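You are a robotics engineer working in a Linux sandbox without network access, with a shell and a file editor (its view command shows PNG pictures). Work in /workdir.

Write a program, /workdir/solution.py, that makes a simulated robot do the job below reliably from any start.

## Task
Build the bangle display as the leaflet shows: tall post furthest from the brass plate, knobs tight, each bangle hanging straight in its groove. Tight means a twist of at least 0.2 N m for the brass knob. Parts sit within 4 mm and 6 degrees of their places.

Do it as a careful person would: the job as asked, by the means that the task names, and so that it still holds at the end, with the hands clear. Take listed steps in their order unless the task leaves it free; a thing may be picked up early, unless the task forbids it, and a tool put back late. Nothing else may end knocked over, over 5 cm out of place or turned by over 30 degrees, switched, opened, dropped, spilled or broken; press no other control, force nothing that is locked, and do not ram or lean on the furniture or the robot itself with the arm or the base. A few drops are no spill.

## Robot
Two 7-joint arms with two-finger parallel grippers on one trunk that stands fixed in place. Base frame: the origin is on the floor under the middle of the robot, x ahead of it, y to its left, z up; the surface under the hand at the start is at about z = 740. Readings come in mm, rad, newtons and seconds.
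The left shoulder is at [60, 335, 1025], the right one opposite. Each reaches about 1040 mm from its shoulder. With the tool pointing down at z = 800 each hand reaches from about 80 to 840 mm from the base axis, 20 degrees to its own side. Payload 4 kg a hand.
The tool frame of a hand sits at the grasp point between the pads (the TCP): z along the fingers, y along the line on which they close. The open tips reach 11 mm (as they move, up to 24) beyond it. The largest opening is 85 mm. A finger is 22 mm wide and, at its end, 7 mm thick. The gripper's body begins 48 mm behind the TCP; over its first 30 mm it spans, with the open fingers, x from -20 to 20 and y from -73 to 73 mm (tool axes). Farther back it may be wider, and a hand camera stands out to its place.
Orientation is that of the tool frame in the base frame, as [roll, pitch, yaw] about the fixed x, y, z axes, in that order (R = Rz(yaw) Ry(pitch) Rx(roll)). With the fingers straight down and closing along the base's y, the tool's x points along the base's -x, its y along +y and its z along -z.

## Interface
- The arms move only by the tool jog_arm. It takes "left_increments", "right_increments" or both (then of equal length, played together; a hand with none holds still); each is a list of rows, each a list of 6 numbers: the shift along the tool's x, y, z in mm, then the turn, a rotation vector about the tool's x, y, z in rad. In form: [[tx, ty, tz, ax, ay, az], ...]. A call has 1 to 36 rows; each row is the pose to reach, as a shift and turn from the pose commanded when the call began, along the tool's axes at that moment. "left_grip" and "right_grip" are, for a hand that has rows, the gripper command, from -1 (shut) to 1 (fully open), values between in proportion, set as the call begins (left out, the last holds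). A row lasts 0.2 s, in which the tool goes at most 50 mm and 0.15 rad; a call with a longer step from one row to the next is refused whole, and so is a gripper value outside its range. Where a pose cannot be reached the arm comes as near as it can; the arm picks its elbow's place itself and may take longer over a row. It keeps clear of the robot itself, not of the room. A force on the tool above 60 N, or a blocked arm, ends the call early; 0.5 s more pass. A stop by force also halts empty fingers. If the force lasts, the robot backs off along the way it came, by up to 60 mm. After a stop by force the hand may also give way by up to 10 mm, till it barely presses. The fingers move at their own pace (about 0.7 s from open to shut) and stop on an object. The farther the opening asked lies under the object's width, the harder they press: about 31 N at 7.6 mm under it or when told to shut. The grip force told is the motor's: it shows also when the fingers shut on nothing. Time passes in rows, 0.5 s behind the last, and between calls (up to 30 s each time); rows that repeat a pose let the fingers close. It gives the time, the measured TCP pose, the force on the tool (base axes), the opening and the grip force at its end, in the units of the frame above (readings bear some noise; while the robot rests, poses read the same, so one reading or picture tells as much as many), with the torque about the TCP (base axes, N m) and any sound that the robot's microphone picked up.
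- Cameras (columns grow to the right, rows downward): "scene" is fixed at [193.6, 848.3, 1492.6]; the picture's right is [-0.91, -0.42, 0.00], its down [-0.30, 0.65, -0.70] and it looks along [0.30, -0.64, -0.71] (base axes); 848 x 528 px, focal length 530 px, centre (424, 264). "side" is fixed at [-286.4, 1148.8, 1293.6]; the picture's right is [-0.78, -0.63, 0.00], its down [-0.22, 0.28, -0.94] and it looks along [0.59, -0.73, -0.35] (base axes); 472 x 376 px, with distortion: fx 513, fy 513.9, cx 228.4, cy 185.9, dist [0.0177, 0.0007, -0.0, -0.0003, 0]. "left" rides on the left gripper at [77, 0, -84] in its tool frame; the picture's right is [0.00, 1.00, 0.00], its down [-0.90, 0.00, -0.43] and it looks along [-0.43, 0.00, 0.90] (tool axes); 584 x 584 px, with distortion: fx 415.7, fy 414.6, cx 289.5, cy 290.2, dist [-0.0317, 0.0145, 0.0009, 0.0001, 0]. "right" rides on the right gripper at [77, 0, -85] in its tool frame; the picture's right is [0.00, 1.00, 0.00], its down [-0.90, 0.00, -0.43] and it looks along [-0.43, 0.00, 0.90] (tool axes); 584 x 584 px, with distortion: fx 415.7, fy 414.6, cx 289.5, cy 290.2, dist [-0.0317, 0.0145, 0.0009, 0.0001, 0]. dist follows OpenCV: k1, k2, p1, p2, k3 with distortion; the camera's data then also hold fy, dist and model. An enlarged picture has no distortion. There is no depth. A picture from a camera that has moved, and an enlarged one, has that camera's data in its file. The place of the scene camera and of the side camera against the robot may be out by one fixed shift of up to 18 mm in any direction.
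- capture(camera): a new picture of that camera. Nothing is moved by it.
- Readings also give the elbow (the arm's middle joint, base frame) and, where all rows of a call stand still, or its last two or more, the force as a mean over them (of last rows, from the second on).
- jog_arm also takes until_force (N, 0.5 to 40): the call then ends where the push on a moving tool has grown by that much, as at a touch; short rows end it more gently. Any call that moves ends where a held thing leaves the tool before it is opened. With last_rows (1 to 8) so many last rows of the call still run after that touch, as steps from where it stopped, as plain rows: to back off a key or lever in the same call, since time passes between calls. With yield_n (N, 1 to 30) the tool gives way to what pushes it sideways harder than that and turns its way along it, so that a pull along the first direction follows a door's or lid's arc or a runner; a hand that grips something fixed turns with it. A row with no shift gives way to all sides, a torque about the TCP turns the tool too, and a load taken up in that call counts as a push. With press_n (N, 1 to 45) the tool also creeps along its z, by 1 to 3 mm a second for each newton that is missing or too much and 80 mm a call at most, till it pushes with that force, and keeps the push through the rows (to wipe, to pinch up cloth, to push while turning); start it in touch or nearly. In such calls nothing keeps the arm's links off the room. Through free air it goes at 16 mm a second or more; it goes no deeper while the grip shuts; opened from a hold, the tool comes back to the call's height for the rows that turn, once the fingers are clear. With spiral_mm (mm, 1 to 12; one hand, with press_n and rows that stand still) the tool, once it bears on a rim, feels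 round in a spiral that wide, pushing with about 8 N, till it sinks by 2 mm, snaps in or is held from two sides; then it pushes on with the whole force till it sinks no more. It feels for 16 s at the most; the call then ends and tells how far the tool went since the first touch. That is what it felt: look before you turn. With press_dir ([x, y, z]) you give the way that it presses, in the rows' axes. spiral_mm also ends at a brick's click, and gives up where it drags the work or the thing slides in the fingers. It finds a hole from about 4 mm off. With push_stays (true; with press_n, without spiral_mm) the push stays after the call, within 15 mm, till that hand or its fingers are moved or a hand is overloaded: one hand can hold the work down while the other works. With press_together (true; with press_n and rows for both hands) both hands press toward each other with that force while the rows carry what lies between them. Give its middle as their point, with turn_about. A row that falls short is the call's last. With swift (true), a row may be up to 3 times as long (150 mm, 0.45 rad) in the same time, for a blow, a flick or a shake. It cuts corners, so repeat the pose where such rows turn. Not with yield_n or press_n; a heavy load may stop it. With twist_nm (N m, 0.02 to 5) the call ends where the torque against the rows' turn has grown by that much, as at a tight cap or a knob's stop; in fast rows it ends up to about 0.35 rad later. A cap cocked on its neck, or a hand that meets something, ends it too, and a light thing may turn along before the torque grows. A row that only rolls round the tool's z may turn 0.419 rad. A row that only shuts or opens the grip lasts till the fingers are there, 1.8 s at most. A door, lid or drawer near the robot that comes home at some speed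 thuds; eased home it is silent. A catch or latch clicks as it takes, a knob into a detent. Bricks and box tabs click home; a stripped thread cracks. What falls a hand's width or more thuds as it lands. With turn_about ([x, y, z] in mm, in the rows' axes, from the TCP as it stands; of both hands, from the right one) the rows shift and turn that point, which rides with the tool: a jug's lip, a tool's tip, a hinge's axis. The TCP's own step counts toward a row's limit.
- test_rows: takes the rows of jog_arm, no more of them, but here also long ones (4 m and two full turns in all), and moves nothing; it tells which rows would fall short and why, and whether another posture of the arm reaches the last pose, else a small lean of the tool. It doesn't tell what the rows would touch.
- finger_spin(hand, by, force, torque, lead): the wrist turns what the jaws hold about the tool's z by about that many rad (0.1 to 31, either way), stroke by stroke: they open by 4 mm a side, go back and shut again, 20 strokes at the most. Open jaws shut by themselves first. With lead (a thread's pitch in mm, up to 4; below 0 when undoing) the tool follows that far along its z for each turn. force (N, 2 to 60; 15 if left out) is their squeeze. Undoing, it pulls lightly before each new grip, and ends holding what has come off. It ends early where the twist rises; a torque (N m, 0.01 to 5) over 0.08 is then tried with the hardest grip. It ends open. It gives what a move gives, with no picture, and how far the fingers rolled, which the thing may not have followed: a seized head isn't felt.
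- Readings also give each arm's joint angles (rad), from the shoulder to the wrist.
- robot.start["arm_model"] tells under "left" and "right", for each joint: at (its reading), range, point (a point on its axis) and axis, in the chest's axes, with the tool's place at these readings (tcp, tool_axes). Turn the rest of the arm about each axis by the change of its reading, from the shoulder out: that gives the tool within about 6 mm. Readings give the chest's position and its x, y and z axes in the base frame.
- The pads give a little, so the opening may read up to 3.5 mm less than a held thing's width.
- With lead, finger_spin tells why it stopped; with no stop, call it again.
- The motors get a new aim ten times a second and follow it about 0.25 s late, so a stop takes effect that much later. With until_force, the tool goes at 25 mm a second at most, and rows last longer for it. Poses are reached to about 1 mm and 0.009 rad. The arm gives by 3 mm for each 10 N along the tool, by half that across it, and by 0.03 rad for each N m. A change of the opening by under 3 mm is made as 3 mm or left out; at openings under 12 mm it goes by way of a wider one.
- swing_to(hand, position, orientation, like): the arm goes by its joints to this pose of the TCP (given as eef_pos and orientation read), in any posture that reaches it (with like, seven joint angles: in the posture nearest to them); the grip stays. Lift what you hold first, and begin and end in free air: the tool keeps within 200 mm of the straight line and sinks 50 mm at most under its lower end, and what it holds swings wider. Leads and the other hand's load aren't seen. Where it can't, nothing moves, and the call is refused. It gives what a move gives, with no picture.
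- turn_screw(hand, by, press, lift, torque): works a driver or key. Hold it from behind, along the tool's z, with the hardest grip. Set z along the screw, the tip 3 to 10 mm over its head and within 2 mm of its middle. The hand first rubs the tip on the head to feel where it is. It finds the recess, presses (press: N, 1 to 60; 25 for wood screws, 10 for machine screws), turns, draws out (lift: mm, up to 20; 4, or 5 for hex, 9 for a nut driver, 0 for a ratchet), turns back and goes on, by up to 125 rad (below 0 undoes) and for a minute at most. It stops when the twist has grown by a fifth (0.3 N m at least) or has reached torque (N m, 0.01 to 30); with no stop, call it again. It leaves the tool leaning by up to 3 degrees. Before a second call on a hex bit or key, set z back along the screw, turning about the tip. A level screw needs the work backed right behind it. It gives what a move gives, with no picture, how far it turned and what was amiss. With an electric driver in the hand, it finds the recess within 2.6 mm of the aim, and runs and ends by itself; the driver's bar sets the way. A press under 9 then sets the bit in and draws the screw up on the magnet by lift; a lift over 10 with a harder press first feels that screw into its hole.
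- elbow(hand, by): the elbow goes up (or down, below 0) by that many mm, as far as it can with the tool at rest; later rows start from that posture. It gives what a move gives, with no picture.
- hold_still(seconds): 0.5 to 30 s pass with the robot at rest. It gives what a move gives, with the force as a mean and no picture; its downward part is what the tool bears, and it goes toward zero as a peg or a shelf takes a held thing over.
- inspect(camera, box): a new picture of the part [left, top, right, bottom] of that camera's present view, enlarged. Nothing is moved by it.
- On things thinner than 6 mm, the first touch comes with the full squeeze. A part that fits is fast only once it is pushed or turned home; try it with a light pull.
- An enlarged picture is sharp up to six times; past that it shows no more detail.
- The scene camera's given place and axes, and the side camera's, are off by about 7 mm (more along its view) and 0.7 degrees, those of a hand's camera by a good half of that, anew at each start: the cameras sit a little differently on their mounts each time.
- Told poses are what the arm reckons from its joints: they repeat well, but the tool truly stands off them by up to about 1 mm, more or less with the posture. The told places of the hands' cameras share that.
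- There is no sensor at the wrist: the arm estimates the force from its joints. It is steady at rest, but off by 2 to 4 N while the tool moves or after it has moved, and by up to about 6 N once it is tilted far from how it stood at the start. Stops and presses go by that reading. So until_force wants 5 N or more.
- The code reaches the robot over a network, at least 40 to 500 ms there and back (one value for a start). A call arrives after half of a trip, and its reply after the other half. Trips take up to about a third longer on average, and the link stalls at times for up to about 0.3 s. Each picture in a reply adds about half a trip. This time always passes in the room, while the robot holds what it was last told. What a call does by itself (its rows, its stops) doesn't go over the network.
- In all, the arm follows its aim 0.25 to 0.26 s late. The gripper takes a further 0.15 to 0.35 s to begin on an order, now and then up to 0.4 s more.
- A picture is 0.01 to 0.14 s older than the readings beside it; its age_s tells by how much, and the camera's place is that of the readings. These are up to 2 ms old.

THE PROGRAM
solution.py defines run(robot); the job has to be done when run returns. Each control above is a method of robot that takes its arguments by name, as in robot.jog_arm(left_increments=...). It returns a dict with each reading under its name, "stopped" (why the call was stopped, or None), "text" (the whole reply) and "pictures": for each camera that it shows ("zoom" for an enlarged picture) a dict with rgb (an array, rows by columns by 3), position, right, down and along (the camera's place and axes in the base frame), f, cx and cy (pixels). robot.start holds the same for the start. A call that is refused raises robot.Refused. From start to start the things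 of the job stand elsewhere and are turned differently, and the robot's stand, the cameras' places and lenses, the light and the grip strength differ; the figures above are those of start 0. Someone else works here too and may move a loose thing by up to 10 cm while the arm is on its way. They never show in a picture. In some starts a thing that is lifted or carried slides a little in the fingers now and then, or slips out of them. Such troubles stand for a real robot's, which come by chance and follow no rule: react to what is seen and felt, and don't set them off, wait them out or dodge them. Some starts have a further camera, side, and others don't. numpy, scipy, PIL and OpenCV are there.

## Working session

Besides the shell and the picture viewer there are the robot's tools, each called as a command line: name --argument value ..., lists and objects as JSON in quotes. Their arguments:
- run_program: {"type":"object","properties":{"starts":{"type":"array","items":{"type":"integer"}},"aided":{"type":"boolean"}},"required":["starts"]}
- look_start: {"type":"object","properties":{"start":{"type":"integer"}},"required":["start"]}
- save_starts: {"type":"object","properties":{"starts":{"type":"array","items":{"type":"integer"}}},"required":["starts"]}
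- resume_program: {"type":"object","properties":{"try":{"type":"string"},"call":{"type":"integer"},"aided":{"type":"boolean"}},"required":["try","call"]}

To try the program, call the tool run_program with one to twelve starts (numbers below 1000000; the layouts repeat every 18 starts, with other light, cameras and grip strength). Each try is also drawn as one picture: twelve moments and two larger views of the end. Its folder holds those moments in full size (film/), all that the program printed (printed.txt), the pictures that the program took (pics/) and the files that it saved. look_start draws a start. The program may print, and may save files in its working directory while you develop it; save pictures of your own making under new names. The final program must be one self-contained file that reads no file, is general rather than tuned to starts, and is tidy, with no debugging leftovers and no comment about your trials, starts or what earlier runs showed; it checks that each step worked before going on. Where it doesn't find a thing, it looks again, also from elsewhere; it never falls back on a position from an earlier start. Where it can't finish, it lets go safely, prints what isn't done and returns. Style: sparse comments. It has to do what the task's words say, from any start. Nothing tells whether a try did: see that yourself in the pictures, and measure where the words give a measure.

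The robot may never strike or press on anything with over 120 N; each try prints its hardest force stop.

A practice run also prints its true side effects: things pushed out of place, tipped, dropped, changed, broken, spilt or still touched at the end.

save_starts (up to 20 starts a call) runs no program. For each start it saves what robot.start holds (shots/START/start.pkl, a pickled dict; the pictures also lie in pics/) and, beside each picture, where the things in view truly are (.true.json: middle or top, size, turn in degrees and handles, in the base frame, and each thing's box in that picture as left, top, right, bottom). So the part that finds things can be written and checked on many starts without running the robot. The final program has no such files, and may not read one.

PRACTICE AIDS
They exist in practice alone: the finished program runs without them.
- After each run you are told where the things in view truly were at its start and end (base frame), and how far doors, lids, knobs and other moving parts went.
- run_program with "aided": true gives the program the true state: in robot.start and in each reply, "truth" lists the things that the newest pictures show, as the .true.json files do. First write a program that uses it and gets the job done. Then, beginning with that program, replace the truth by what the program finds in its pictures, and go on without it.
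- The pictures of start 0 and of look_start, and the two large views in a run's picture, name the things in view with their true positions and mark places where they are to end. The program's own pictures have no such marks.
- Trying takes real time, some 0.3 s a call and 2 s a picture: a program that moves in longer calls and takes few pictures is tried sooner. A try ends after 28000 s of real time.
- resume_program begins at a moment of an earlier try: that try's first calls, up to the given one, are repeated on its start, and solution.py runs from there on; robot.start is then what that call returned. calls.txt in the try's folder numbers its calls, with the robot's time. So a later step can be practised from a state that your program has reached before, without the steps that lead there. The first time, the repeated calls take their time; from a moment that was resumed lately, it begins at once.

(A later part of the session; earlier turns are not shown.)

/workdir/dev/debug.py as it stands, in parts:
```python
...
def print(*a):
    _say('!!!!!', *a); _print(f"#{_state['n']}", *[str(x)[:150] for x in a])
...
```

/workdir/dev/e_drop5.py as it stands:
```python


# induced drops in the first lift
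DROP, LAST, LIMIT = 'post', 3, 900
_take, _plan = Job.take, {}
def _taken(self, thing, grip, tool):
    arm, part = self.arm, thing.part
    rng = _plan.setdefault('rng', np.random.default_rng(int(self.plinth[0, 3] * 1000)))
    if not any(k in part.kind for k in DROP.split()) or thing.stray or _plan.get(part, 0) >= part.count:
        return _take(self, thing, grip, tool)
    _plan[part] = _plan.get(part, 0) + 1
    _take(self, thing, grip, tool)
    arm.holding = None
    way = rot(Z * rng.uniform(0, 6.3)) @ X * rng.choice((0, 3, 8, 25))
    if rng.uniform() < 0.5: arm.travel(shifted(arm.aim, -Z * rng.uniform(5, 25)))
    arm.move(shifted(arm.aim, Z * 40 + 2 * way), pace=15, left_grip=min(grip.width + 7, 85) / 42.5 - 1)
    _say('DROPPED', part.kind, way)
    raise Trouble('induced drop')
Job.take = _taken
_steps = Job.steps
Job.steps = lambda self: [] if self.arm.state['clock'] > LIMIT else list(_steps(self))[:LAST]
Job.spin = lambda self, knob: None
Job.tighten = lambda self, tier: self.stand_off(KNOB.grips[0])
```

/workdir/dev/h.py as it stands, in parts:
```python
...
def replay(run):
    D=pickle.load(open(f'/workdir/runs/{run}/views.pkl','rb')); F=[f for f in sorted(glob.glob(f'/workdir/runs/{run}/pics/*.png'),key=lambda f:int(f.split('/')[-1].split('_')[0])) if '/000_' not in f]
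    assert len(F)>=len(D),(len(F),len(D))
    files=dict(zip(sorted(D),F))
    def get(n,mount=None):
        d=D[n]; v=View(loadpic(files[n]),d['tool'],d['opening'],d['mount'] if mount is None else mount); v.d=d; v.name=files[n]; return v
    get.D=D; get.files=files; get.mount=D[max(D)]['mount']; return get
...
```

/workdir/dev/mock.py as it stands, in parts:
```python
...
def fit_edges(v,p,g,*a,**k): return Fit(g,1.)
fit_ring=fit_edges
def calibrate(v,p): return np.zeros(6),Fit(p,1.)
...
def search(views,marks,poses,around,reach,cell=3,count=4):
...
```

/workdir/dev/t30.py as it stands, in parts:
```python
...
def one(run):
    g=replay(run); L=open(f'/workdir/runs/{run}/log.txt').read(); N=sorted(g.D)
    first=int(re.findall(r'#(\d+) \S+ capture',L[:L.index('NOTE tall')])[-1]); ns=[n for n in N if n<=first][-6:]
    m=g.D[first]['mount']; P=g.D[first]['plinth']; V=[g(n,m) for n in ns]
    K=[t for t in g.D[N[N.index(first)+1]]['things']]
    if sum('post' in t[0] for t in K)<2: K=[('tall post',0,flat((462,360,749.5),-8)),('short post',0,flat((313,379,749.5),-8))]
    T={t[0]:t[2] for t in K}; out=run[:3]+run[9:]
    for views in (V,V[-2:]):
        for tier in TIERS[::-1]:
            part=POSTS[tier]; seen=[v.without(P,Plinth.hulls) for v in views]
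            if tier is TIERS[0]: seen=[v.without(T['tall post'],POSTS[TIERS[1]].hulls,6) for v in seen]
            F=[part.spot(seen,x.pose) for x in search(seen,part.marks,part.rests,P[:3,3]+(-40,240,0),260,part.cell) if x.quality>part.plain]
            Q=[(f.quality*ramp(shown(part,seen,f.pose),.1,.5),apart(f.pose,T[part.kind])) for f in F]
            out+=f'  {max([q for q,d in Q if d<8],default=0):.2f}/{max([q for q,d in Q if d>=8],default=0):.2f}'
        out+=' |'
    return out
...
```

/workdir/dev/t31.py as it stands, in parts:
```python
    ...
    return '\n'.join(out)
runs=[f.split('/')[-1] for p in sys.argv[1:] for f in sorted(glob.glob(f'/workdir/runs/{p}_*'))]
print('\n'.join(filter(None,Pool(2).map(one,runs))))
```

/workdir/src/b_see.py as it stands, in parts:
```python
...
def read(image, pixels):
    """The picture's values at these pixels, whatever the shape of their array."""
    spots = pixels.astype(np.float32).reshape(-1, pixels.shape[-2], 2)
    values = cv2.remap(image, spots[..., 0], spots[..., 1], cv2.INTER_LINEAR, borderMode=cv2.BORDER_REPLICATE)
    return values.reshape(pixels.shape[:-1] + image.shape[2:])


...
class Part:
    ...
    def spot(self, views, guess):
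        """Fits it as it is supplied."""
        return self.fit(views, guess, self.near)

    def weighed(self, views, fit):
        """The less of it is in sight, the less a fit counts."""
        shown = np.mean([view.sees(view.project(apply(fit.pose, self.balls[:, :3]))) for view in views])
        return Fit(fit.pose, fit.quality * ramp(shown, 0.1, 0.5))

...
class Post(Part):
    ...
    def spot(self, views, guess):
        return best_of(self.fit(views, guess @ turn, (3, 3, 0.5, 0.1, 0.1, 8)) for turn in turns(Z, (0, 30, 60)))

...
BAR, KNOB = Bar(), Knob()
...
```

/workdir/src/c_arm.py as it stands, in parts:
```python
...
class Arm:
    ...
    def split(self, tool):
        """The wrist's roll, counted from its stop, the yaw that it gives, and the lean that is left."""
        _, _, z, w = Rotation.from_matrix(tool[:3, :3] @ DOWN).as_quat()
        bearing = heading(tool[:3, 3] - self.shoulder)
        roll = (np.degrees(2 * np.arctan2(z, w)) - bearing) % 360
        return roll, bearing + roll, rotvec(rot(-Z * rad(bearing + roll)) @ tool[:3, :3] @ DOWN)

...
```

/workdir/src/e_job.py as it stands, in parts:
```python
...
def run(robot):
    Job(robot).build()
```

```bash
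cd /workdir/dev; sed -i "s/^fit_ring=fit_edges$/fit_ring=fit_edges; Part.weighed=lambda s,v,f:f/" mock.py; python3 mock.py 0 5 11 2>&1 | tail -8; cat mock2.py | head -60
cat > t32.py <<'EOF'
from h import *
import re,sys
from multiprocessing import Pool
def one(run):
    g=replay(run); L=open(f'/workdir/runs/{run}/log.txt').read(); N=sorted(g.D)
    first=int(re.findall(r'#(\d+) \S+ capture',L[:L.index('NOTE tall')])[-1]); ns=[n for n in N if n<=first][-2:]
    m=g.D[first]['mount']; P=g.D[first]['plinth']; V=[g(n,m) for n in ns]
    K=g.D[N[N.index(first)+1]]['things']; out=run[:3]+run[9:]
    rack=np.mean([t[2][:3,3] for t in K if 'post' in t[0]],axis=0) if K else None
    if rack is None: return out
    for part in (BAR,KNOB):
      for v in V:
        F=[part.spot([v],x.pose) for x in search([v],part.marks,part.rests,rack,260,part.cell) if x.quality>part.plain]
        out+=' |'+' '.join(f'{f.quality:.2f}>{part.weighed([v],f).quality:.2f}' for f in F if f.quality>.4)
    return out
runs=[f.split('/')[-1] for p in sys.argv[1:] for f in sorted(glob.glob(f'/workdir/runs/{p}_*'))]
print('\n'.join(Pool(2).map(one,runs)))
EOF
python3 t32.py 018
```

```text
0 The display is built.
   robot 767s cpu 4s [ 282.8 -208.2  776.5] [ 545.2  554.  1159.8]
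5 The display is built.
   robot 773s cpu 6s [ 313.9 -197.   776.5] [ 540.8  569.  1140. ]
11 The display is built.
   robot 776s cpu 6s [ 313.9 -195.5  776.5] [ 587.9  551.  1277. ]
# kinematic check of the rescue grips
import sys; sys.argv.append('999')
exec(open('mock.py').read())
import copy, io, contextlib
TRIES=3
Part.examine=Knob.examine=lambda s,v,g: Fit(g,1.)
W={}
def settle(part,pose):
    if part is BAR: return at_height(upright(pose),pose[2,3]-8) if abs(pose[2,2])>.68 else pose
    if part is KNOB and pose[2,2]>.7: return frame(apply(pose,part.centre)-11*Z)
    if part is KNOB and pose[2,2]>-.8: return flat(apply(pose,part.centre),heading(pose[:3,2]))@LYING@frame(-9*Z)
    if isinstance(part,Ring) and abs(pose[2,0])<.5: return flat(pose[:3,3]-35*Z,0)@LYING
    return pose
_rel=Job.release
def rel(s): t=s.load; _rel(s); W['pose']=settle(t.part,shifted(t.pose,15*Z)); W['log'].append('down')
Job.release=rel
_rum=Job.rummage
def rum(s,part,place):
    if 'pose' not in W or part is not W['part']: return _rum(s,part,place)
    s.rise(); [s.overlook(np.r_[place[:2],770],400,y,5) for y in (200,90)]
    s.things.append(Thing(part,W['pose'],stray=True))
Job.rummage=rum
_take=Job.take
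def take(s,t,g,tool): W['log'].append([x is g for x in t.part.grips].index(True)) if t.stray else 0; return _take(s,t,g,tool)
Job.take=take
_stand=Job.stand_off
kinds=[a for a in sys.argv[1:] if a in('short','tall','bar','side','inv','ring')]
rng=np.random.default_rng(1)
for kind in kinds:
  out=[]
  for n in range(0,18,3):
    G=truth(n); r=R(n); J=Job(r); W.clear(); W['log']=[]; J.arm.park_other(); S=list(J.steps())
    k={'short':1,'tall':2,'bar':3+n%4//2,'side':5+n%4//2,'inv':5+n%4//2,'ring':9+n%12}[kind]
    for st in S[:k]: assert J.attempt(st,0)
    part={'short':POSTS[TIERS[0]],'tall':POSTS[TIERS[1]],'bar':BAR,'side':KNOB,'inv':KNOB}.get(kind) or RINGS[S[k].name.split()[1]]
    J.find(part); base=copy.deepcopy((J.things,J.arm.state,J.arm.aim,J.done,r.T,r.o),{id(p):p for p in [BAR,KNOB,*POSTS.values(),*RINGS.values()]})
    for rep in range(3):
        J.things,J.arm.state,J.arm.aim,J.done,r.T,r.o=copy.deepcopy(base,{id(p):p for p in [BAR,KNOB,*POSTS.values(),*RINGS.values()]}); J.load=J.arm.holding=None; J.astray=[]; J.balked=[]; J.losses.clear(); J.losses[part]=2
        t=J.loose(part)[0]; J.things.remove(t)
        for _ in range(500):
            place=t.middle+rng.uniform(-1,1,3)*(60 if kind=='bar' else 140); yaw=rng.uniform(0,360); place[2]=740
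            pose=flat(place,yaw)@{'bar':frame(Z*26)@turns(X,[90])[0],'side':frame(Z*13)@LYING@frame(-Z*9),'inv':frame(Z*21.5)@LYING@LYING}.get(kind,part.lays[0][0])
            if kind=='bar': pose=flat(place+6*Z,heading(t.pose[:3,0])+rng.uniform(-20,20))@frame(Z*20)@turns(X,[90])[0]
            A=carried(pose,part.balls); B=np.vstack([carried(x.pose,x.part.balls) for x in J.things]+[carried(J.plinth,Plinth.balls)])
            if (cdist(A[:,:3],B[:,:3])-A[:,3:]-B[:,3]).min()>8 and (abs(apply(inverse(J.plinth),place)[:2])>(130,80)).any() and place[0]>260: break
        W.update(pose=pose,part=part,log=[]); J.whereabouts[part]=place; J.astray=[part]; t0=time.time(); r.t=0
        f=io.StringIO()
        with contextlib.redirect_stdout(f): 
            for i in range(5):
                if S[k].slot not in J.done: J.attempt([x for x in J.steps() if x.slot not in J.done][0],0)
            ok=S[k].slot in J.done
        out.append(f'{"ok" if ok else "FAIL"}{W["log"]}'.replace("'down'",'d').replace(' ',''))
        if not ok: print('  ',kind,n,place[:2],round(yaw),f.getvalue().replace('\n',' / ')[-130:],flush=True)
        if time.time()-t0>15: print('   slow',kind,time.time()-t0)
  print(kind,' '.join(out),flush=True)
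01882 |0.72>0.72 0.65>0.65 |0.84>0.84 0.80>0.80 |0.51>0.51 0.74>0.74 |0.85>0.85 0.76>0.76
01883 |0.93>0.93 0.87>0.87 |0.93>0.93 0.88>0.88 |0.62>0.62 0.57>0.57 |0.68>0.68 0.69>0.69
01884 |0.85>0.85 0.69>0.69 |0.93>0.93 0.86>0.86 |0.51>0.51 0.54>0.54 |0.79>0.79 0.73>0.73
01885 |0.87>0.87 0.82>0.82 |0.94>0.94 0.85>0.85 |0.62>0.62 0.59>0.59 |0.40>0.40 0.71>0.71
01886 |0.70>0.70 0.67>0.67 |0.81>0.81 0.84>0.84 |0.53>0.53 0.55>0.55 |0.67>0.67 0.65>0.65
01887 |0.62>0.62 0.69>0.69 |0.76>0.76 0.84>0.84 |0.63>0.63 0.56>0.56 |0.74>0.74
01888 |0.83>0.83 0.62>0.62 |0.85>0.85 0.85>0.85 |0.72>0.72 0.69>0.69 |0.74>0.74 0.46>0.46
01889 |0.75>0.75 0.78>0.78 |0.89>0.89 0.80>0.80 |0.67>0.67 0.54>0.54 |0.82>0.82 0.83>0.83
01890 |0.76>0.76 0.74>0.74 |0.87>0.87 0.90>0.90 |0.56>0.56 0.47>0.47 |0.80>0.80 0.80>0.80
01891 |0.58>0.58 |0.80>0.80 0.93>0.93 |0.68>0.68 0.60>0.60 |0.69>0.69
01892 |0.72>0.72 0.67>0.67 |0.74>0.74 0.72>0.72 |0.67>0.67 0.68>0.68 |0.80>0.80 0.68>0.68
01893 |0.67>0.67 0.88>0.88 |0.83>0.83 0.94>0.94 |0.50>0.50 0.73>0.73 |0.73>0.73 0.70>0.70
```

```bash
cd /workdir; sed -i 's/assert J.attempt(st,0)/assert not J.attempt(st,0)/' dev/mock2.py; cp -r src /tmp/src_021; sed -i "s/^DROP, LAST, LIMIT = .*/DROP, LAST, LIMIT = 'bar knob', 7, 1500/" dev/e_drop5.py; python3 dev/build.py dev/e_drop5.py; cat dev/build.py
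```

```text
2116 lines
import glob, sys
parts = [open(f).read().rstrip('\n') for f in sorted(glob.glob('/workdir/src/*.py'))]
text = '\n\n\n'.join(parts) + '\n'
if 'final' not in sys.argv:
    text += open('/workdir/dev/debug.py').read()
    for extra in sys.argv[1:]: text += open(extra).read()
compile(text, 'solution.py', 'exec')
open('/workdir/solution.py', 'w').write(text)
print(len(text.splitlines()), 'lines')
```

run_program --starts '[106,107,108,109,110,111,112,113,114,115,116,117]' --aided true

```text
start 106: the program ran to its end; ended at 365 s after 231 calls; force stops 0; side effects: none; picture: runs/021_start106/film.png
truly, at the start (base frame, mm): display plinth middle [503.0, 154.0, 755.0], turned -73.0 degrees; short post middle [352.0, 409.0, 828.0], turned -97.0 degrees; velvet bar middle [433.0, 574.0, 764.0], turned 12.0 degrees; green chunky bangle middle [412.0, -134.0, 786.0], turned -93.0 degrees; green chunky bangle middle [515.0, -171.0, 786.0], turned -93.0 degrees; blue chunky bangle middle [519.0, -75.0, 786.0], turned -93.0 degrees; blue chunky bangle middle [417.0, -39.0, 786.0], turned -93.0 degrees; purple chunky bangle middle [409.0, -198.0, 786.0], turned -93.0 degrees; purple chunky bangle middle [517.0, -108.0, 786.0], turned -93.0 degrees; tall post middle [501.0, 390.0, 873.0], turned -97.0 degrees; velvet bar middle [436.0, 474.0, 764.0], turned -7.0 degrees; red chunky bangle middle [415.0, -71.0, 786.0], turned -93.0 degrees; red chunky bangle middle [513.0, -203.0, 786.0], turned -93.0 degrees; orange chunky bangle middle [516.0, -140.0, 786.0], turned -93.0 degrees; orange chunky bangle middle [411.0, -166.0, 786.0], turned -93.0 degrees; yellow chunky bangle middle [521.0, -43.0, 786.0], turned -93.0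 degrees
truly, at the end (base frame, mm): display plinth middle [503.0, 154.0, 755.0], turned -73.0 degrees; short post middle [457.0, 140.0, 827.0], turned -73.0 degrees; velvet bar middle [458.0, 140.0, 877.0], turned -73.0 degrees; green chunky bangle middle [412.0, -134.0, 786.0], turned -93.0 degrees; green chunky bangle middle [515.0, -171.0, 786.0], turned -93.0 degrees; blue chunky bangle middle [519.0, -75.0, 786.0], turned -93.0 degrees; blue chunky bangle middle [417.0, -39.0, 786.0], turned -93.0 degrees; purple chunky bangle middle [409.0, -198.0, 786.0], turned -93.0 degrees; purple chunky bangle middle [517.0, -108.0, 786.0], turned -93.0 degrees; tall post middle [549.0, 168.0, 872.0], turned -73.0 degrees; velvet bar middle [549.0, 168.0, 967.0], turned -73.0 degrees; red chunky bangle middle [415.0, -71.0, 786.0], turned -93.0 degrees; red chunky bangle middle [513.0, -203.0, 786.0], turned -93.0 degrees; orange chunky bangle middle [516.0, -140.0, 786.0], turned -93.0 degrees; orange chunky bangle middle [411.0, -166.0, 786.0], turned -93.0 degrees; yellow chunky bangle middle [521.0, -43.0, 786.0], turned -93.0 degrees
#67 the short bar: induced drop
#109 the tall bar: induced drop
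#150 the short knob: induced drop
#192 the tall knob: induced drop
#231 The display is built.

start 107: the program ran to its end; ended at 406 s after 241 calls; force stops 0; side effects: none; picture: runs/021_start107/film.png
truly, at the start (base frame, mm): display plinth middle [529.0, 98.0, 755.0], turned -72.0 degrees; short post middle [431.0, 335.0, 828.0], turned -75.0 degrees; velvet bar middle [410.0, 508.0, 764.0], turned -172.0 degrees; green chunky bangle middle [393.0, -184.0, 786.0], turned -92.0 degrees; green chunky bangle middle [495.0, -221.0, 786.0], turned -92.0 degrees; blue chunky bangle middle [499.0, -125.0, 786.0], turned -92.0 degrees; blue chunky bangle middle [397.0, -90.0, 786.0], turned -92.0 degrees; purple chunky bangle middle [390.0, -248.0, 786.0], turned -92.0 degrees; purple chunky bangle middle [498.0, -158.0, 786.0], turned -92.0 degrees; tall post middle [576.0, 374.0, 873.0], turned -75.0 degrees; velvet bar middle [484.0, 427.0, 764.0], turned 15.0 degrees; red chunky bangle middle [395.0, -122.0, 786.0], turned -92.0 degrees; red chunky bangle middle [494.0, -253.0, 786.0], turned -92.0 degrees; orange chunky bangle middle [497.0, -190.0, 786.0], turned -92.0 degrees; orange chunky bangle middle [391.0, -216.0, 786.0], turned -92.0 degrees; yellow chunky bangle middle [501.0, -93.0, 786.0], turned -92.0 degrees
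truly, at the end (base frame, mm): display plinth middle [529.0, 98.0, 755.0], turned -72.0 degrees; short post middle [483.0, 83.0, 827.0], turned -72.0 degrees; velvet bar middle [483.0, 83.0, 877.0], turned 108.0 degrees; green chunky bangle middle [393.0, -184.0, 786.0], turned -92.0 degrees; green chunky bangle middle [495.0, -221.0, 786.0], turned -92.0 degrees; blue chunky bangle middle [499.0, -125.0, 786.0], turned -92.0 degrees; blue chunky bangle middle [397.0, -90.0, 786.0], turned -92.0 degrees; purple chunky bangle middle [390.0, -248.0, 786.0], turned -92.0 degrees; purple chunky bangle middle [498.0, -158.0, 786.0], turned -92.0 degrees; tall post middle [575.0, 113.0, 872.0], turned -72.0 degrees; velvet bar middle [575.0, 113.0, 967.0], turned -72.0 degrees; red chunky bangle middle [395.0, -122.0, 786.0], turned -92.0 degrees; red chunky bangle middle [494.0, -253.0, 786.0], turned -92.0 degrees; orange chunky bangle middle [497.0, -190.0, 786.0], turned -92.0 degrees; orange chunky bangle middle [391.0, -216.0, 786.0], turned -92.0 degrees; yellow chunky bangle middle [501.0, -93.0, 786.0], turned -92.0 degrees
#64 the short bar: induced drop
#96 the short bar: the bar does not go home
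#115 the tall bar: induced drop
#160 the short knob: induced drop
#202 the tall knob: induced drop
#241 The display is built.

start 108: the program ran to its end; ended at 461 s after 234 calls; force stops 0; side effects: none; picture: runs/021_start108/film.png
truly, at the start (base frame, mm): display plinth middle [450.0, 183.0, 755.0], turned -68.0 degrees; short post middle [351.0, 404.0, 828.0], turned -89.0 degrees; velvet bar middle [425.0, 554.0, 764.0], turned 1.0 degrees; green chunky bangle middle [368.0, -141.0, 786.0], turned -92.0 degrees; green chunky bangle middle [471.0, -177.0, 786.0], turned -92.0 degrees; blue chunky bangle middle [475.0, -81.0, 786.0], turned -92.0 degrees; blue chunky bangle middle [372.0, -47.0, 786.0], turned -92.0 degrees; purple chunky bangle middle [366.0, -205.0, 786.0], turned -92.0 degrees; purple chunky bangle middle [473.0, -114.0, 786.0], turned -92.0 degrees; tall post middle [501.0, 405.0, 873.0], turned -89.0 degrees; velvet bar middle [426.0, 479.0, 764.0], turned 1.0 degrees; red chunky bangle middle [371.0, -79.0, 786.0], turned -92.0 degrees; red chunky bangle middle [470.0, -209.0, 786.0], turned -92.0 degrees; orange chunky bangle middle [472.0, -146.0, 786.0], turned -92.0 degrees; orange chunky bangle middle [367.0, -173.0, 786.0], turned -92.0 degrees; yellow chunky bangle middle [476.0, -49.0, 786.0], turned -92.0 degrees
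truly, at the end (base frame, mm): display plinth middle [450.0, 183.0, 755.0], turned -68.0 degrees; short post middle [405.0, 165.0, 827.0], turned -68.0 degrees; velvet bar middle [405.0, 165.0, 877.0], turned -67.0 degrees; green chunky bangle middle [368.0, -141.0, 786.0], turned -92.0 degrees; green chunky bangle middle [471.0, -177.0, 786.0], turned -92.0 degrees; blue chunky bangle middle [475.0, -81.0, 786.0], turned -92.0 degrees; blue chunky bangle middle [372.0, -47.0, 786.0], turned -92.0 degrees; purple chunky bangle middle [366.0, -205.0, 786.0], turned -92.0 degrees; purple chunky bangle middle [473.0, -114.0, 786.0], turned -92.0 degrees; tall post middle [494.0, 201.0, 872.0], turned -67.0 degrees; velvet bar middle [495.0, 201.0, 967.0], turned -68.0 degrees; red chunky bangle middle [371.0, -79.0, 786.0], turned -92.0 degrees; red chunky bangle middle [470.0, -209.0, 786.0], turned -92.0 degrees; orange chunky bangle middle [472.0, -146.0, 786.0], turned -92.0 degrees; orange chunky bangle middle [367.0, -173.0, 786.0], turned -92.0 degrees; yellow chunky bangle middle [476.0, -49.0, 786.0], turned -92.0 degrees
#65 the short bar: induced drop
#108 the tall bar: induced drop
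#152 the short knob: induced drop
#199 the tall knob: induced drop
#234 The display is built.

start 109: the program ran to its end; ended at 370 s after 237 calls; force stops 0; side effects: none; picture: runs/021_start109/film.png
truly, at the start (base frame, mm): display plinth middle [579.0, 142.0, 755.0], turned -82.0 degrees; short post middle [415.0, 367.0, 828.0], turned -95.0 degrees; velvet bar middle [554.0, 494.0, 764.0], turned 174.0 degrees; green chunky bangle middle [456.0, -185.0, 786.0], turned -85.0 degrees; green chunky bangle middle [563.0, -208.0, 786.0], turned -85.0 degrees; blue chunky bangle middle [555.0, -113.0, 786.0], turned -85.0 degrees; blue chunky bangle middle [449.0, -90.0, 786.0], turned -85.0 degrees; purple chunky bangle middle [462.0, -248.0, 786.0], turned -85.0 degrees; purple chunky bangle middle [558.0, -146.0, 786.0], turned -85.0 degrees; tall post middle [564.0, 353.0, 873.0], turned -95.0 degrees; velvet bar middle [497.0, 435.0, 764.0], turned -5.0 degrees; red chunky bangle middle [452.0, -122.0, 786.0], turned -85.0 degrees; red chunky bangle middle [565.0, -240.0, 786.0], turned -85.0 degrees; orange chunky bangle middle [560.0, -178.0, 786.0], turned -85.0 degrees; orange chunky bangle middle [459.0, -217.0, 786.0], turned -85.0 degrees; yellow chunky bangle middle [553.0, -81.0, 786.0], turned -85.0 degrees
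truly, at the end (base frame, mm): display plinth middle [579.0, 142.0, 755.0], turned -82.0 degrees; short post middle [532.0, 135.0, 827.0], turned -82.0 degrees; velvet bar middle [532.0, 135.0, 877.0], turned 98.0 degrees; green chunky bangle middle [456.0, -185.0, 786.0], turned -85.0 degrees; green chunky bangle middle [563.0, -208.0, 786.0], turned -85.0 degrees; blue chunky bangle middle [555.0, -113.0, 786.0], turned -85.0 degrees; blue chunky bangle middle [449.0, -90.0, 786.0], turned -85.0 degrees; purple chunky bangle middle [462.0, -248.0, 786.0], turned -85.0 degrees; purple chunky bangle middle [558.0, -146.0, 786.0], turned -85.0 degrees; tall post middle [627.0, 148.0, 872.0], turned -82.0 degrees; velvet bar middle [627.0, 148.0, 967.0], turned -82.0 degrees; red chunky bangle middle [452.0, -122.0, 786.0], turned -85.0 degrees; red chunky bangle middle [565.0, -240.0, 786.0], turned -85.0 degrees; orange chunky bangle middle [560.0, -178.0, 786.0], turned -85.0 degrees; orange chunky bangle middle [459.0, -217.0, 786.0], turned -85.0 degrees; yellow chunky bangle middle [553.0, -81.0, 786.0], turned -85.0 degrees
#67 the short bar: induced drop
#111 the tall bar: induced drop
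#156 the short knob: induced drop
#198 the tall knob: induced drop
#237 The display is built.

start 110: the program ran to its end; ended at 422 s after 236 calls; force stops 0; side effects: none; picture: runs/021_start110/film.png
truly, at the start (base frame, mm): display plinth middle [528.0, 122.0, 755.0], turned -94.0 degrees; short post middle [348.0, 417.0, 828.0], turned -99.0 degrees; velvet bar middle [445.0, 554.0, 764.0], turned -9.0 degrees; green chunky bangle middle [402.0, -152.0, 786.0], turned -91.0 degrees; green chunky bangle middle [506.0, -185.0, 786.0], turned -91.0 degrees; blue chunky bangle middle [507.0, -89.0, 786.0], turned -91.0 degrees; blue chunky bangle middle [403.0, -57.0, 786.0], turned -91.0 degrees; purple chunky bangle middle [402.0, -216.0, 786.0], turned -91.0 degrees; purple chunky bangle middle [507.0, -123.0, 786.0], turned -91.0 degrees; tall post middle [497.0, 395.0, 873.0], turned -99.0 degrees; velvet bar middle [434.0, 480.0, 764.0], turned -9.0 degrees; red chunky bangle middle [403.0, -89.0, 786.0], turned -91.0 degrees; red chunky bangle middle [506.0, -217.0, 786.0], turned -91.0 degrees; orange chunky bangle middle [506.0, -155.0, 786.0], turned -91.0 degrees; orange chunky bangle middle [402.0, -184.0, 786.0], turned -91.0 degrees; yellow chunky bangle middle [507.0, -57.0, 786.0], turned -91.0 degrees
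truly, at the end (base frame, mm): display plinth middle [528.0, 122.0, 755.0], turned -94.0 degrees; short post middle [480.0, 125.0, 827.0], turned -95.0 degrees; velvet bar middle [480.0, 125.0, 877.0], turned -94.0 degrees; green chunky bangle middle [402.0, -152.0, 786.0], turned -91.0 degrees; green chunky bangle middle [506.0, -185.0, 786.0], turned -91.0 degrees; blue chunky bangle middle [507.0, -89.0, 786.0], turned -91.0 degrees; blue chunky bangle middle [403.0, -57.0, 786.0], turned -91.0 degrees; purple chunky bangle middle [402.0, -216.0, 786.0], turned -91.0 degrees; purple chunky bangle middle [507.0, -123.0, 786.0], turned -91.0 degrees; tall post middle [575.0, 118.0, 872.0], turned -94.0 degrees; velvet bar middle [575.0, 118.0, 967.0], turned -95.0 degrees; red chunky bangle middle [403.0, -89.0, 786.0], turned -91.0 degrees; red chunky bangle middle [506.0, -217.0, 786.0], turned -91.0 degrees; orange chunky bangle middle [506.0, -155.0, 786.0], turned -91.0 degrees; orange chunky bangle middle [402.0, -184.0, 786.0], turned -91.0 degrees; yellow chunky bangle middle [507.0, -57.0, 786.0], turned -91.0 degrees
#64 the short bar: induced drop
#106 the tall bar: induced drop
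#151 the short knob: induced drop
#196 the tall knob: induced drop
#236 The display is built.

start 111: the program ran to its end; ended at 362 s after 234 calls; force stops 0; side effects: none; picture: runs/021_start111/film.png
truly, at the start (base frame, mm): display plinth middle [569.0, 133.0, 755.0], turned -97.0 degrees; short post middle [428.0, 351.0, 828.0], turned -84.0 degrees; velvet bar middle [469.0, 528.0, 764.0], turned 23.0 degrees; green chunky bangle middle [472.0, -202.0, 786.0], turned -90.0 degrees; green chunky bangle middle [576.0, -234.0, 786.0], turned -90.0 degrees; blue chunky bangle middle [576.0, -138.0, 786.0], turned -90.0 degrees; blue chunky bangle middle [473.0, -107.0, 786.0], turned -90.0 degrees; purple chunky bangle middle [472.0, -266.0, 786.0], turned -90.0 degrees; purple chunky bangle middle [576.0, -172.0, 786.0], turned -90.0 degrees; tall post middle [577.0, 366.0, 873.0], turned -84.0 degrees; velvet bar middle [495.0, 433.0, 764.0], turned 6.0 degrees; red chunky bangle middle [472.0, -139.0, 786.0], turned -90.0 degrees; red chunky bangle middle [576.0, -266.0, 786.0], turned -90.0 degrees; orange chunky bangle middle [576.0, -204.0, 786.0], turned -90.0 degrees; orange chunky bangle middle [472.0, -234.0, 786.0], turned -90.0 degrees; yellow chunky bangle middle [577.0, -106.0, 786.0], turned -90.0 degrees
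truly, at the end (base frame, mm): display plinth middle [569.0, 133.0, 755.0], turned -97.0 degrees; short post middle [521.0, 139.0, 827.0], turned -97.0 degrees; velvet bar middle [616.0, 128.0, 967.0], turned -96.0 degrees; green chunky bangle middle [472.0, -202.0, 786.0], turned -90.0 degrees; green chunky bangle middle [576.0, -234.0, 786.0], turned -90.0 degrees; blue chunky bangle middle [576.0, -138.0, 786.0], turned -90.0 degrees; blue chunky bangle middle [473.0, -107.0, 786.0], turned -90.0 degrees; purple chunky bangle middle [472.0, -266.0, 786.0], turned -90.0 degrees; purple chunky bangle middle [576.0, -172.0, 786.0], turned -90.0 degrees; tall post middle [616.0, 128.0, 872.0], turned -96.0 degrees; velvet bar middle [521.0, 140.0, 877.0], turned -97.0 degrees; red chunky bangle middle [472.0, -139.0, 786.0], turned -90.0 degrees; red chunky bangle middle [576.0, -266.0, 786.0], turned -90.0 degrees; orange chunky bangle middle [576.0, -204.0, 786.0], turned -90.0 degrees; orange chunky bangle middle [472.0, -234.0, 786.0], turned -90.0 degrees; yellow chunky bangle middle [577.0, -106.0, 786.0], turned -90.0 degrees
#71 the short bar: induced drop
#117 the tall bar: induced drop
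#159 the short knob: induced drop
#202 the tall knob: induced drop
#234 The display is built.

start 112: the program ran to its end; ended at 493 s after 240 calls; force stops 0; side effects: none; picture: runs/021_start112/film.png
truly, at the start (base frame, mm): display plinth middle [470.0, 173.0, 755.0], turned -83.0 degrees; short post middle [330.0, 357.0, 828.0], turned -89.0 degrees; velvet bar middle [402.0, 509.0, 764.0], turned 1.0 degrees; green chunky bangle middle [389.0, -180.0, 786.0], turned -99.0 degrees; green chunky bangle middle [487.0, -227.0, 786.0], turned -99.0 degrees; blue chunky bangle middle [501.0, -133.0, 786.0], turned -99.0 degrees; blue chunky bangle middle [403.0, -87.0, 786.0], turned -99.0 degrees; purple chunky bangle middle [380.0, -244.0, 786.0], turned -99.0 degrees; purple chunky bangle middle [497.0, -166.0, 786.0], turned -99.0 degrees; tall post middle [480.0, 360.0, 873.0], turned -89.0 degrees; velvet bar middle [381.0, 443.0, 764.0], turned 2.0 degrees; red chunky bangle middle [398.0, -118.0, 786.0], turned -99.0 degrees; red chunky bangle middle [482.0, -259.0, 786.0], turned -99.0 degrees; orange chunky bangle middle [492.0, -197.0, 786.0], turned -99.0 degrees; orange chunky bangle middle [384.0, -212.0, 786.0], turned -99.0 degrees; yellow chunky bangle middle [506.0, -101.0, 786.0], turned -99.0 degrees
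truly, at the end (base frame, mm): display plinth middle [470.0, 173.0, 755.0], turned -83.0 degrees; short post middle [422.0, 167.0, 827.0], turned -83.0 degrees; velvet bar middle [422.0, 168.0, 877.0], turned -83.0 degrees; green chunky bangle middle [389.0, -180.0, 786.0], turned -99.0 degrees; green chunky bangle middle [487.0, -227.0, 786.0], turned -99.0 degrees; blue chunky bangle middle [501.0, -133.0, 786.0], turned -99.0 degrees; blue chunky bangle middle [403.0, -87.0, 786.0], turned -99.0 degrees; purple chunky bangle middle [380.0, -244.0, 786.0], turned -99.0 degrees; purple chunky bangle middle [497.0, -166.0, 786.0], turned -99.0 degrees; tall post middle [518.0, 179.0, 872.0], turned -83.0 degrees; velvet bar middle [518.0, 179.0, 967.0], turned -83.0 degrees; red chunky bangle middle [398.0, -118.0, 786.0], turned -99.0 degrees; red chunky bangle middle [482.0, -259.0, 786.0], turned -99.0 degrees; orange chunky bangle middle [492.0, -197.0, 786.0], turned -99.0 degrees; orange chunky bangle middle [384.0, -212.0, 786.0], turned -99.0 degrees; yellow chunky bangle middle [506.0, -101.0, 786.0], turned -99.0 degrees
#70 the short bar: induced drop
#116 the tall bar: induced drop
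#164 the short knob: induced drop
#206 the tall knob: induced drop
#240 The display is built.

start 113: the program ran to its end; ended at 416 s after 261 calls; force stops 0; side effects: none; picture: runs/021_start113/film.png
truly, at the start (base frame, mm): display plinth middle [477.0, 149.0, 755.0], turned -101.0 degrees; short post middle [314.0, 382.0, 828.0], turned -98.0 degrees; velvet bar middle [379.0, 569.0, 762.0], turned -30.0 degrees; green chunky bangle middle [400.0, -133.0, 786.0], turned -90.0 degrees; green chunky bangle middle [503.0, -165.0, 786.0], turned -90.0 degrees; blue chunky bangle middle [504.0, -69.0, 786.0], turned -90.0 degrees; blue chunky bangle middle [400.0, -38.0, 786.0], turned -90.0 degrees; purple chunky bangle middle [399.0, -197.0, 786.0], turned -90.0 degrees; purple chunky bangle middle [504.0, -102.0, 786.0], turned -90.0 degrees; tall post middle [463.0, 362.0, 873.0], turned -98.0 degrees; velvet bar middle [394.0, 425.0, 764.0], turned 173.0 degrees; red chunky bangle middle [400.0, -70.0, 786.0], turned -90.0 degrees; red chunky bangle middle [503.0, -197.0, 786.0], turned -90.0 degrees; orange chunky bangle middle [504.0, -134.0, 786.0], turned -90.0 degrees; orange chunky bangle middle [399.0, -165.0, 786.0], turned -90.0 degrees; yellow chunky bangle middle [504.0, -37.0, 786.0], turned -90.0 degrees
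truly, at the end (base frame, mm): display plinth middle [477.0, 149.0, 755.0], turned -101.0 degrees; short post middle [430.0, 158.0, 827.0], turned -101.0 degrees; velvet bar middle [524.0, 141.0, 967.0], turned -100.0 degrees; green chunky bangle middle [400.0, -133.0, 786.0], turned -90.0 degrees; green chunky bangle middle [503.0, -165.0, 786.0], turned -90.0 degrees; blue chunky bangle middle [504.0, -69.0, 786.0], turned -90.0 degrees; blue chunky bangle middle [400.0, -38.0, 786.0], turned -90.0 degrees; purple chunky bangle middle [399.0, -197.0, 786.0], turned -90.0 degrees; purple chunky bangle middle [504.0, -102.0, 786.0], turned -90.0 degrees; tall post middle [523.0, 141.0, 872.0], turned -100.0 degrees; velvet bar middle [430.0, 158.0, 877.0], turned 79.0 degrees; red chunky bangle middle [400.0, -70.0, 786.0], turned -90.0 degrees; red chunky bangle middle [503.0, -197.0, 786.0], turned -90.0 degrees; orange chunky bangle middle [504.0, -134.0, 786.0], turned -90.0 degrees; orange chunky bangle middle [399.0, -165.0, 786.0], turned -90.0 degrees; yellow chunky bangle middle [504.0, -37.0, 786.0], turned -90.0 degrees
#64 the short bar: induced drop
#111 the tall bar: induced drop
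#183 the short knob: induced drop
#223 the tall knob: induced drop
#261 The display is built.

start 114: the program ran to its end; ended at 453 s after 240 calls; force stops 0; side effects: none; picture: runs/021_start114/film.png
truly, at the start (base frame, mm): display plinth middle [620.0, 161.0, 755.0], turned -106.0 degrees; short post middle [520.0, 374.0, 828.0], turned -77.0 degrees; velvet bar middle [560.0, 537.0, 764.0], turned 13.0 degrees; green chunky bangle middle [534.0, -133.0, 786.0], turned -92.0 degrees; green chunky bangle middle [636.0, -169.0, 786.0], turned -92.0 degrees; blue chunky bangle middle [639.0, -73.0, 786.0], turned -92.0 degrees; blue chunky bangle middle [536.0, -39.0, 786.0], turned -92.0 degrees; purple chunky bangle middle [532.0, -197.0, 786.0], turned -92.0 degrees; purple chunky bangle middle [638.0, -106.0, 786.0], turned -92.0 degrees; tall post middle [667.0, 407.0, 873.0], turned -77.0 degrees; velvet bar middle [577.0, 463.0, 764.0], turned 13.0 degrees; red chunky bangle middle [535.0, -71.0, 786.0], turned -92.0 degrees; red chunky bangle middle [635.0, -201.0, 786.0], turned -92.0 degrees; orange chunky bangle middle [637.0, -138.0, 786.0], turned -92.0 degrees; orange chunky bangle middle [533.0, -165.0, 786.0], turned -92.0 degrees; yellow chunky bangle middle [640.0, -41.0, 786.0], turned -92.0 degrees
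truly, at the end (base frame, mm): display plinth middle [620.0, 161.0, 755.0], turned -106.0 degrees; short post middle [574.0, 174.0, 827.0], turned -106.0 degrees; velvet bar middle [574.0, 174.0, 877.0], turned -105.0 degrees; green chunky bangle middle [534.0, -133.0, 786.0], turned -92.0 degrees; green chunky bangle middle [636.0, -169.0, 786.0], turned -92.0 degrees; blue chunky bangle middle [639.0, -73.0, 786.0], turned -92.0 degrees; blue chunky bangle middle [536.0, -39.0, 786.0], turned -92.0 degrees; purple chunky bangle middle [532.0, -197.0, 786.0], turned -92.0 degrees; purple chunky bangle middle [638.0, -106.0, 786.0], turned -92.0 degrees; tall post middle [667.0, 148.0, 872.0], turned -105.0 degrees; velvet bar middle [666.0, 148.0, 967.0], turned -105.0 degrees; red chunky bangle middle [535.0, -71.0, 786.0], turned -92.0 degrees; red chunky bangle middle [635.0, -201.0, 786.0], turned -92.0 degrees; orange chunky bangle middle [637.0, -138.0, 786.0], turned -92.0 degrees; orange chunky bangle middle [533.0, -165.0, 786.0], turned -92.0 degrees; yellow chunky bangle middle [640.0, -41.0, 786.0], turned -92.0 degrees
#63 the short bar: induced drop
#110 the tall bar: induced drop
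#157 the short knob: induced drop
#205 the tall knob: induced drop
#240 The display is built.

start 115: the program ran to its end; ended at 460 s after 241 calls; force stops 0; side effects: none; picture: runs/021_start115/film.png
truly, at the start (base frame, mm): display plinth middle [491.0, 145.0, 755.0], turned -107.0 degrees; short post middle [356.0, 395.0, 828.0], turned -89.0 degrees; velvet bar middle [484.0, 593.0, 761.0], turned 172.0 degrees; green chunky bangle middle [389.0, -148.0, 786.0], turned -91.0 degrees; green chunky bangle middle [492.0, -182.0, 786.0], turned -91.0 degrees; blue chunky bangle middle [494.0, -86.0, 786.0], turned -91.0 degrees; blue chunky bangle middle [391.0, -54.0, 786.0], turned -91.0 degrees; purple chunky bangle middle [388.0, -212.0, 786.0], turned -91.0 degrees; purple chunky bangle middle [493.0, -119.0, 786.0], turned -91.0 degrees; tall post middle [506.0, 398.0, 873.0], turned -89.0 degrees; velvet bar middle [429.0, 471.0, 764.0], turned 1.0 degrees; red chunky bangle middle [390.0, -86.0, 786.0], turned -91.0 degrees; red chunky bangle middle [492.0, -214.0, 786.0], turned -91.0 degrees; orange chunky bangle middle [493.0, -151.0, 786.0], turned -91.0 degrees; orange chunky bangle middle [388.0, -180.0, 786.0], turned -91.0 degrees; yellow chunky bangle middle [495.0, -54.0, 786.0], turned -91.0 degrees
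truly, at the end (base frame, mm): display plinth middle [491.0, 145.0, 755.0], turned -107.0 degrees; short post middle [445.0, 160.0, 827.0], turned -107.0 degrees; velvet bar middle [536.0, 131.0, 967.0], turned 73.0 degrees; green chunky bangle middle [389.0, -148.0, 786.0], turned -91.0 degrees; green chunky bangle middle [492.0, -182.0, 786.0], turned -91.0 degrees; blue chunky bangle middle [494.0, -86.0, 786.0], turned -91.0 degrees; blue chunky bangle middle [391.0, -54.0, 786.0], turned -91.0 degrees; purple chunky bangle middle [388.0, -212.0, 786.0], turned -91.0 degrees; purple chunky bangle middle [493.0, -119.0, 786.0], turned -91.0 degrees; tall post middle [536.0, 131.0, 872.0], turned -107.0 degrees; velvet bar middle [445.0, 159.0, 877.0], turned -107.0 degrees; red chunky bangle middle [390.0, -86.0, 786.0], turned -91.0 degrees; red chunky bangle middle [492.0, -214.0, 786.0], turned -91.0 degrees; orange chunky bangle middle [493.0, -151.0, 786.0], turned -91.0 degrees; orange chunky bangle middle [388.0, -180.0, 786.0], turned -91.0 degrees; yellow chunky bangle middle [495.0, -54.0, 786.0], turned -91.0 degrees
#67 the short bar: induced drop
#112 the tall bar: induced drop
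#161 the short knob: induced drop
#204 the tall knob: induced drop
#241 The display is built.

start 116: the program ran to its end; ended at 400 s after 252 calls; force stops 0; side effects: none; picture: runs/021_start116/film.png
truly, at the start (base frame, mm): display plinth middle [591.0, 103.0, 755.0], turned -95.0 degrees; short post middle [420.0, 308.0, 828.0], turned -95.0 degrees; velvet bar middle [507.0, 452.0, 764.0], turned -5.0 degrees; green chunky bangle middle [423.0, -246.0, 786.0], turned -78.0 degrees; green chunky bangle middle [531.0, -255.0, 786.0], turned -78.0 degrees; blue chunky bangle middle [511.0, -161.0, 786.0], turned -78.0 degrees; blue chunky bangle middle [403.0, -153.0, 786.0], turned -78.0 degrees; purple chunky bangle middle [436.0, -308.0, 786.0], turned -78.0 degrees; purple chunky bangle middle [518.0, -194.0, 786.0], turned -78.0 degrees; tall post middle [570.0, 296.0, 873.0], turned -95.0 degrees; velvet bar middle [501.0, 377.0, 764.0], turned -5.0 degrees; red chunky bangle middle [409.0, -184.0, 786.0], turned -78.0 degrees; red chunky bangle middle [538.0, -286.0, 786.0], turned -78.0 degrees; orange chunky bangle middle [525.0, -225.0, 786.0], turned -78.0 degrees; orange chunky bangle middle [429.0, -277.0, 786.0], turned -78.0 degrees; yellow chunky bangle middle [504.0, -130.0, 786.0], turned -78.0 degrees
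truly, at the end (base frame, mm): display plinth middle [591.0, 103.0, 755.0], turned -95.0 degrees; short post middle [544.0, 108.0, 827.0], turned -95.0 degrees; velvet bar middle [544.0, 108.0, 877.0], turned -95.0 degrees; green chunky bangle middle [423.0, -246.0, 786.0], turned -78.0 degrees; green chunky bangle middle [531.0, -255.0, 786.0], turned -78.0 degrees; blue chunky bangle middle [511.0, -161.0, 786.0], turned -78.0 degrees; blue chunky bangle middle [403.0, -153.0, 786.0], turned -78.0 degrees; purple chunky bangle middle [436.0, -308.0, 786.0], turned -78.0 degrees; purple chunky bangle middle [518.0, -194.0, 786.0], turned -78.0 degrees; tall post middle [639.0, 99.0, 872.0], turned -94.0 degrees; velvet bar middle [639.0, 99.0, 967.0], turned -94.0 degrees; red chunky bangle middle [409.0, -184.0, 786.0], turned -78.0 degrees; red chunky bangle middle [538.0, -286.0, 786.0], turned -78.0 degrees; orange chunky bangle middle [525.0, -225.0, 786.0], turned -78.0 degrees; orange chunky bangle middle [429.0, -277.0, 786.0], turned -78.0 degrees; yellow chunky bangle middle [504.0, -130.0, 786.0], turned -78.0 degrees
#63 the short bar: induced drop
#107 the tall bar: induced drop
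#131 the tall bar: it slipped out of the fingers
#173 the short knob: induced drop
#215 the tall knob: induced drop
#252 The display is built.

start 117: the program ran to its end; ended at 362 s after 221 calls; force stops 0; side effects: none; picture: runs/021_start117/film.png
truly, at the start (base frame, mm): display plinth middle [488.0, 207.0, 755.0], turned -104.0 degrees; short post middle [414.0, 399.0, 828.0], turned -86.0 degrees; velvet bar middle [478.0, 554.0, 764.0], turned 4.0 degrees; green chunky bangle middle [410.0, -127.0, 786.0], turned -92.0 degrees; green chunky bangle middle [513.0, -161.0, 786.0], turned -92.0 degrees; blue chunky bangle middle [516.0, -66.0, 786.0], turned -92.0 degrees; blue chunky bangle middle [413.0, -32.0, 786.0], turned -92.0 degrees; purple chunky bangle middle [409.0, -191.0, 786.0], turned -92.0 degrees; purple chunky bangle middle [515.0, -99.0, 786.0], turned -92.0 degrees; tall post middle [564.0, 409.0, 873.0], turned -86.0 degrees; velvet bar middle [484.0, 479.0, 764.0], turned 4.0 degrees; red chunky bangle middle [412.0, -64.0, 786.0], turned -92.0 degrees; red chunky bangle middle [513.0, -193.0, 786.0], turned -92.0 degrees; orange chunky bangle middle [514.0, -131.0, 786.0], turned -92.0 degrees; orange chunky bangle middle [409.0, -159.0, 786.0], turned -92.0 degrees; yellow chunky bangle middle [517.0, -34.0, 786.0], turned -92.0 degrees
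truly, at the end (base frame, mm): display plinth middle [488.0, 207.0, 755.0], turned -104.0 degrees; short post middle [441.0, 219.0, 827.0], turned -104.0 degrees; velvet bar middle [441.0, 220.0, 877.0], turned -104.0 degrees; green chunky bangle middle [410.0, -127.0, 786.0], turned -92.0 degrees; green chunky bangle middle [513.0, -161.0, 786.0], turned -92.0 degrees; blue chunky bangle middle [516.0, -66.0, 786.0], turned -92.0 degrees; blue chunky bangle middle [413.0, -32.0, 786.0], turned -92.0 degrees; purple chunky bangle middle [409.0, -191.0, 786.0], turned -92.0 degrees; purple chunky bangle middle [515.0, -99.0, 786.0], turned -92.0 degrees; tall post middle [535.0, 195.0, 872.0], turned -104.0 degrees; velvet bar middle [535.0, 196.0, 967.0], turned -104.0 degrees; red chunky bangle middle [412.0, -64.0, 786.0], turned -92.0 degrees; red chunky bangle middle [513.0, -193.0, 786.0], turned -92.0 degrees; orange chunky bangle middle [514.0, -131.0, 786.0], turned -92.0 degrees; orange chunky bangle middle [409.0, -159.0, 786.0], turned -92.0 degrees; yellow chunky bangle middle [517.0, -34.0, 786.0], turned -92.0 degrees
#59 the short bar: induced drop
#99 the tall bar: induced drop
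#142 the short knob: induced drop
#184 the tall knob: induced drop
#221 The display is built.
```

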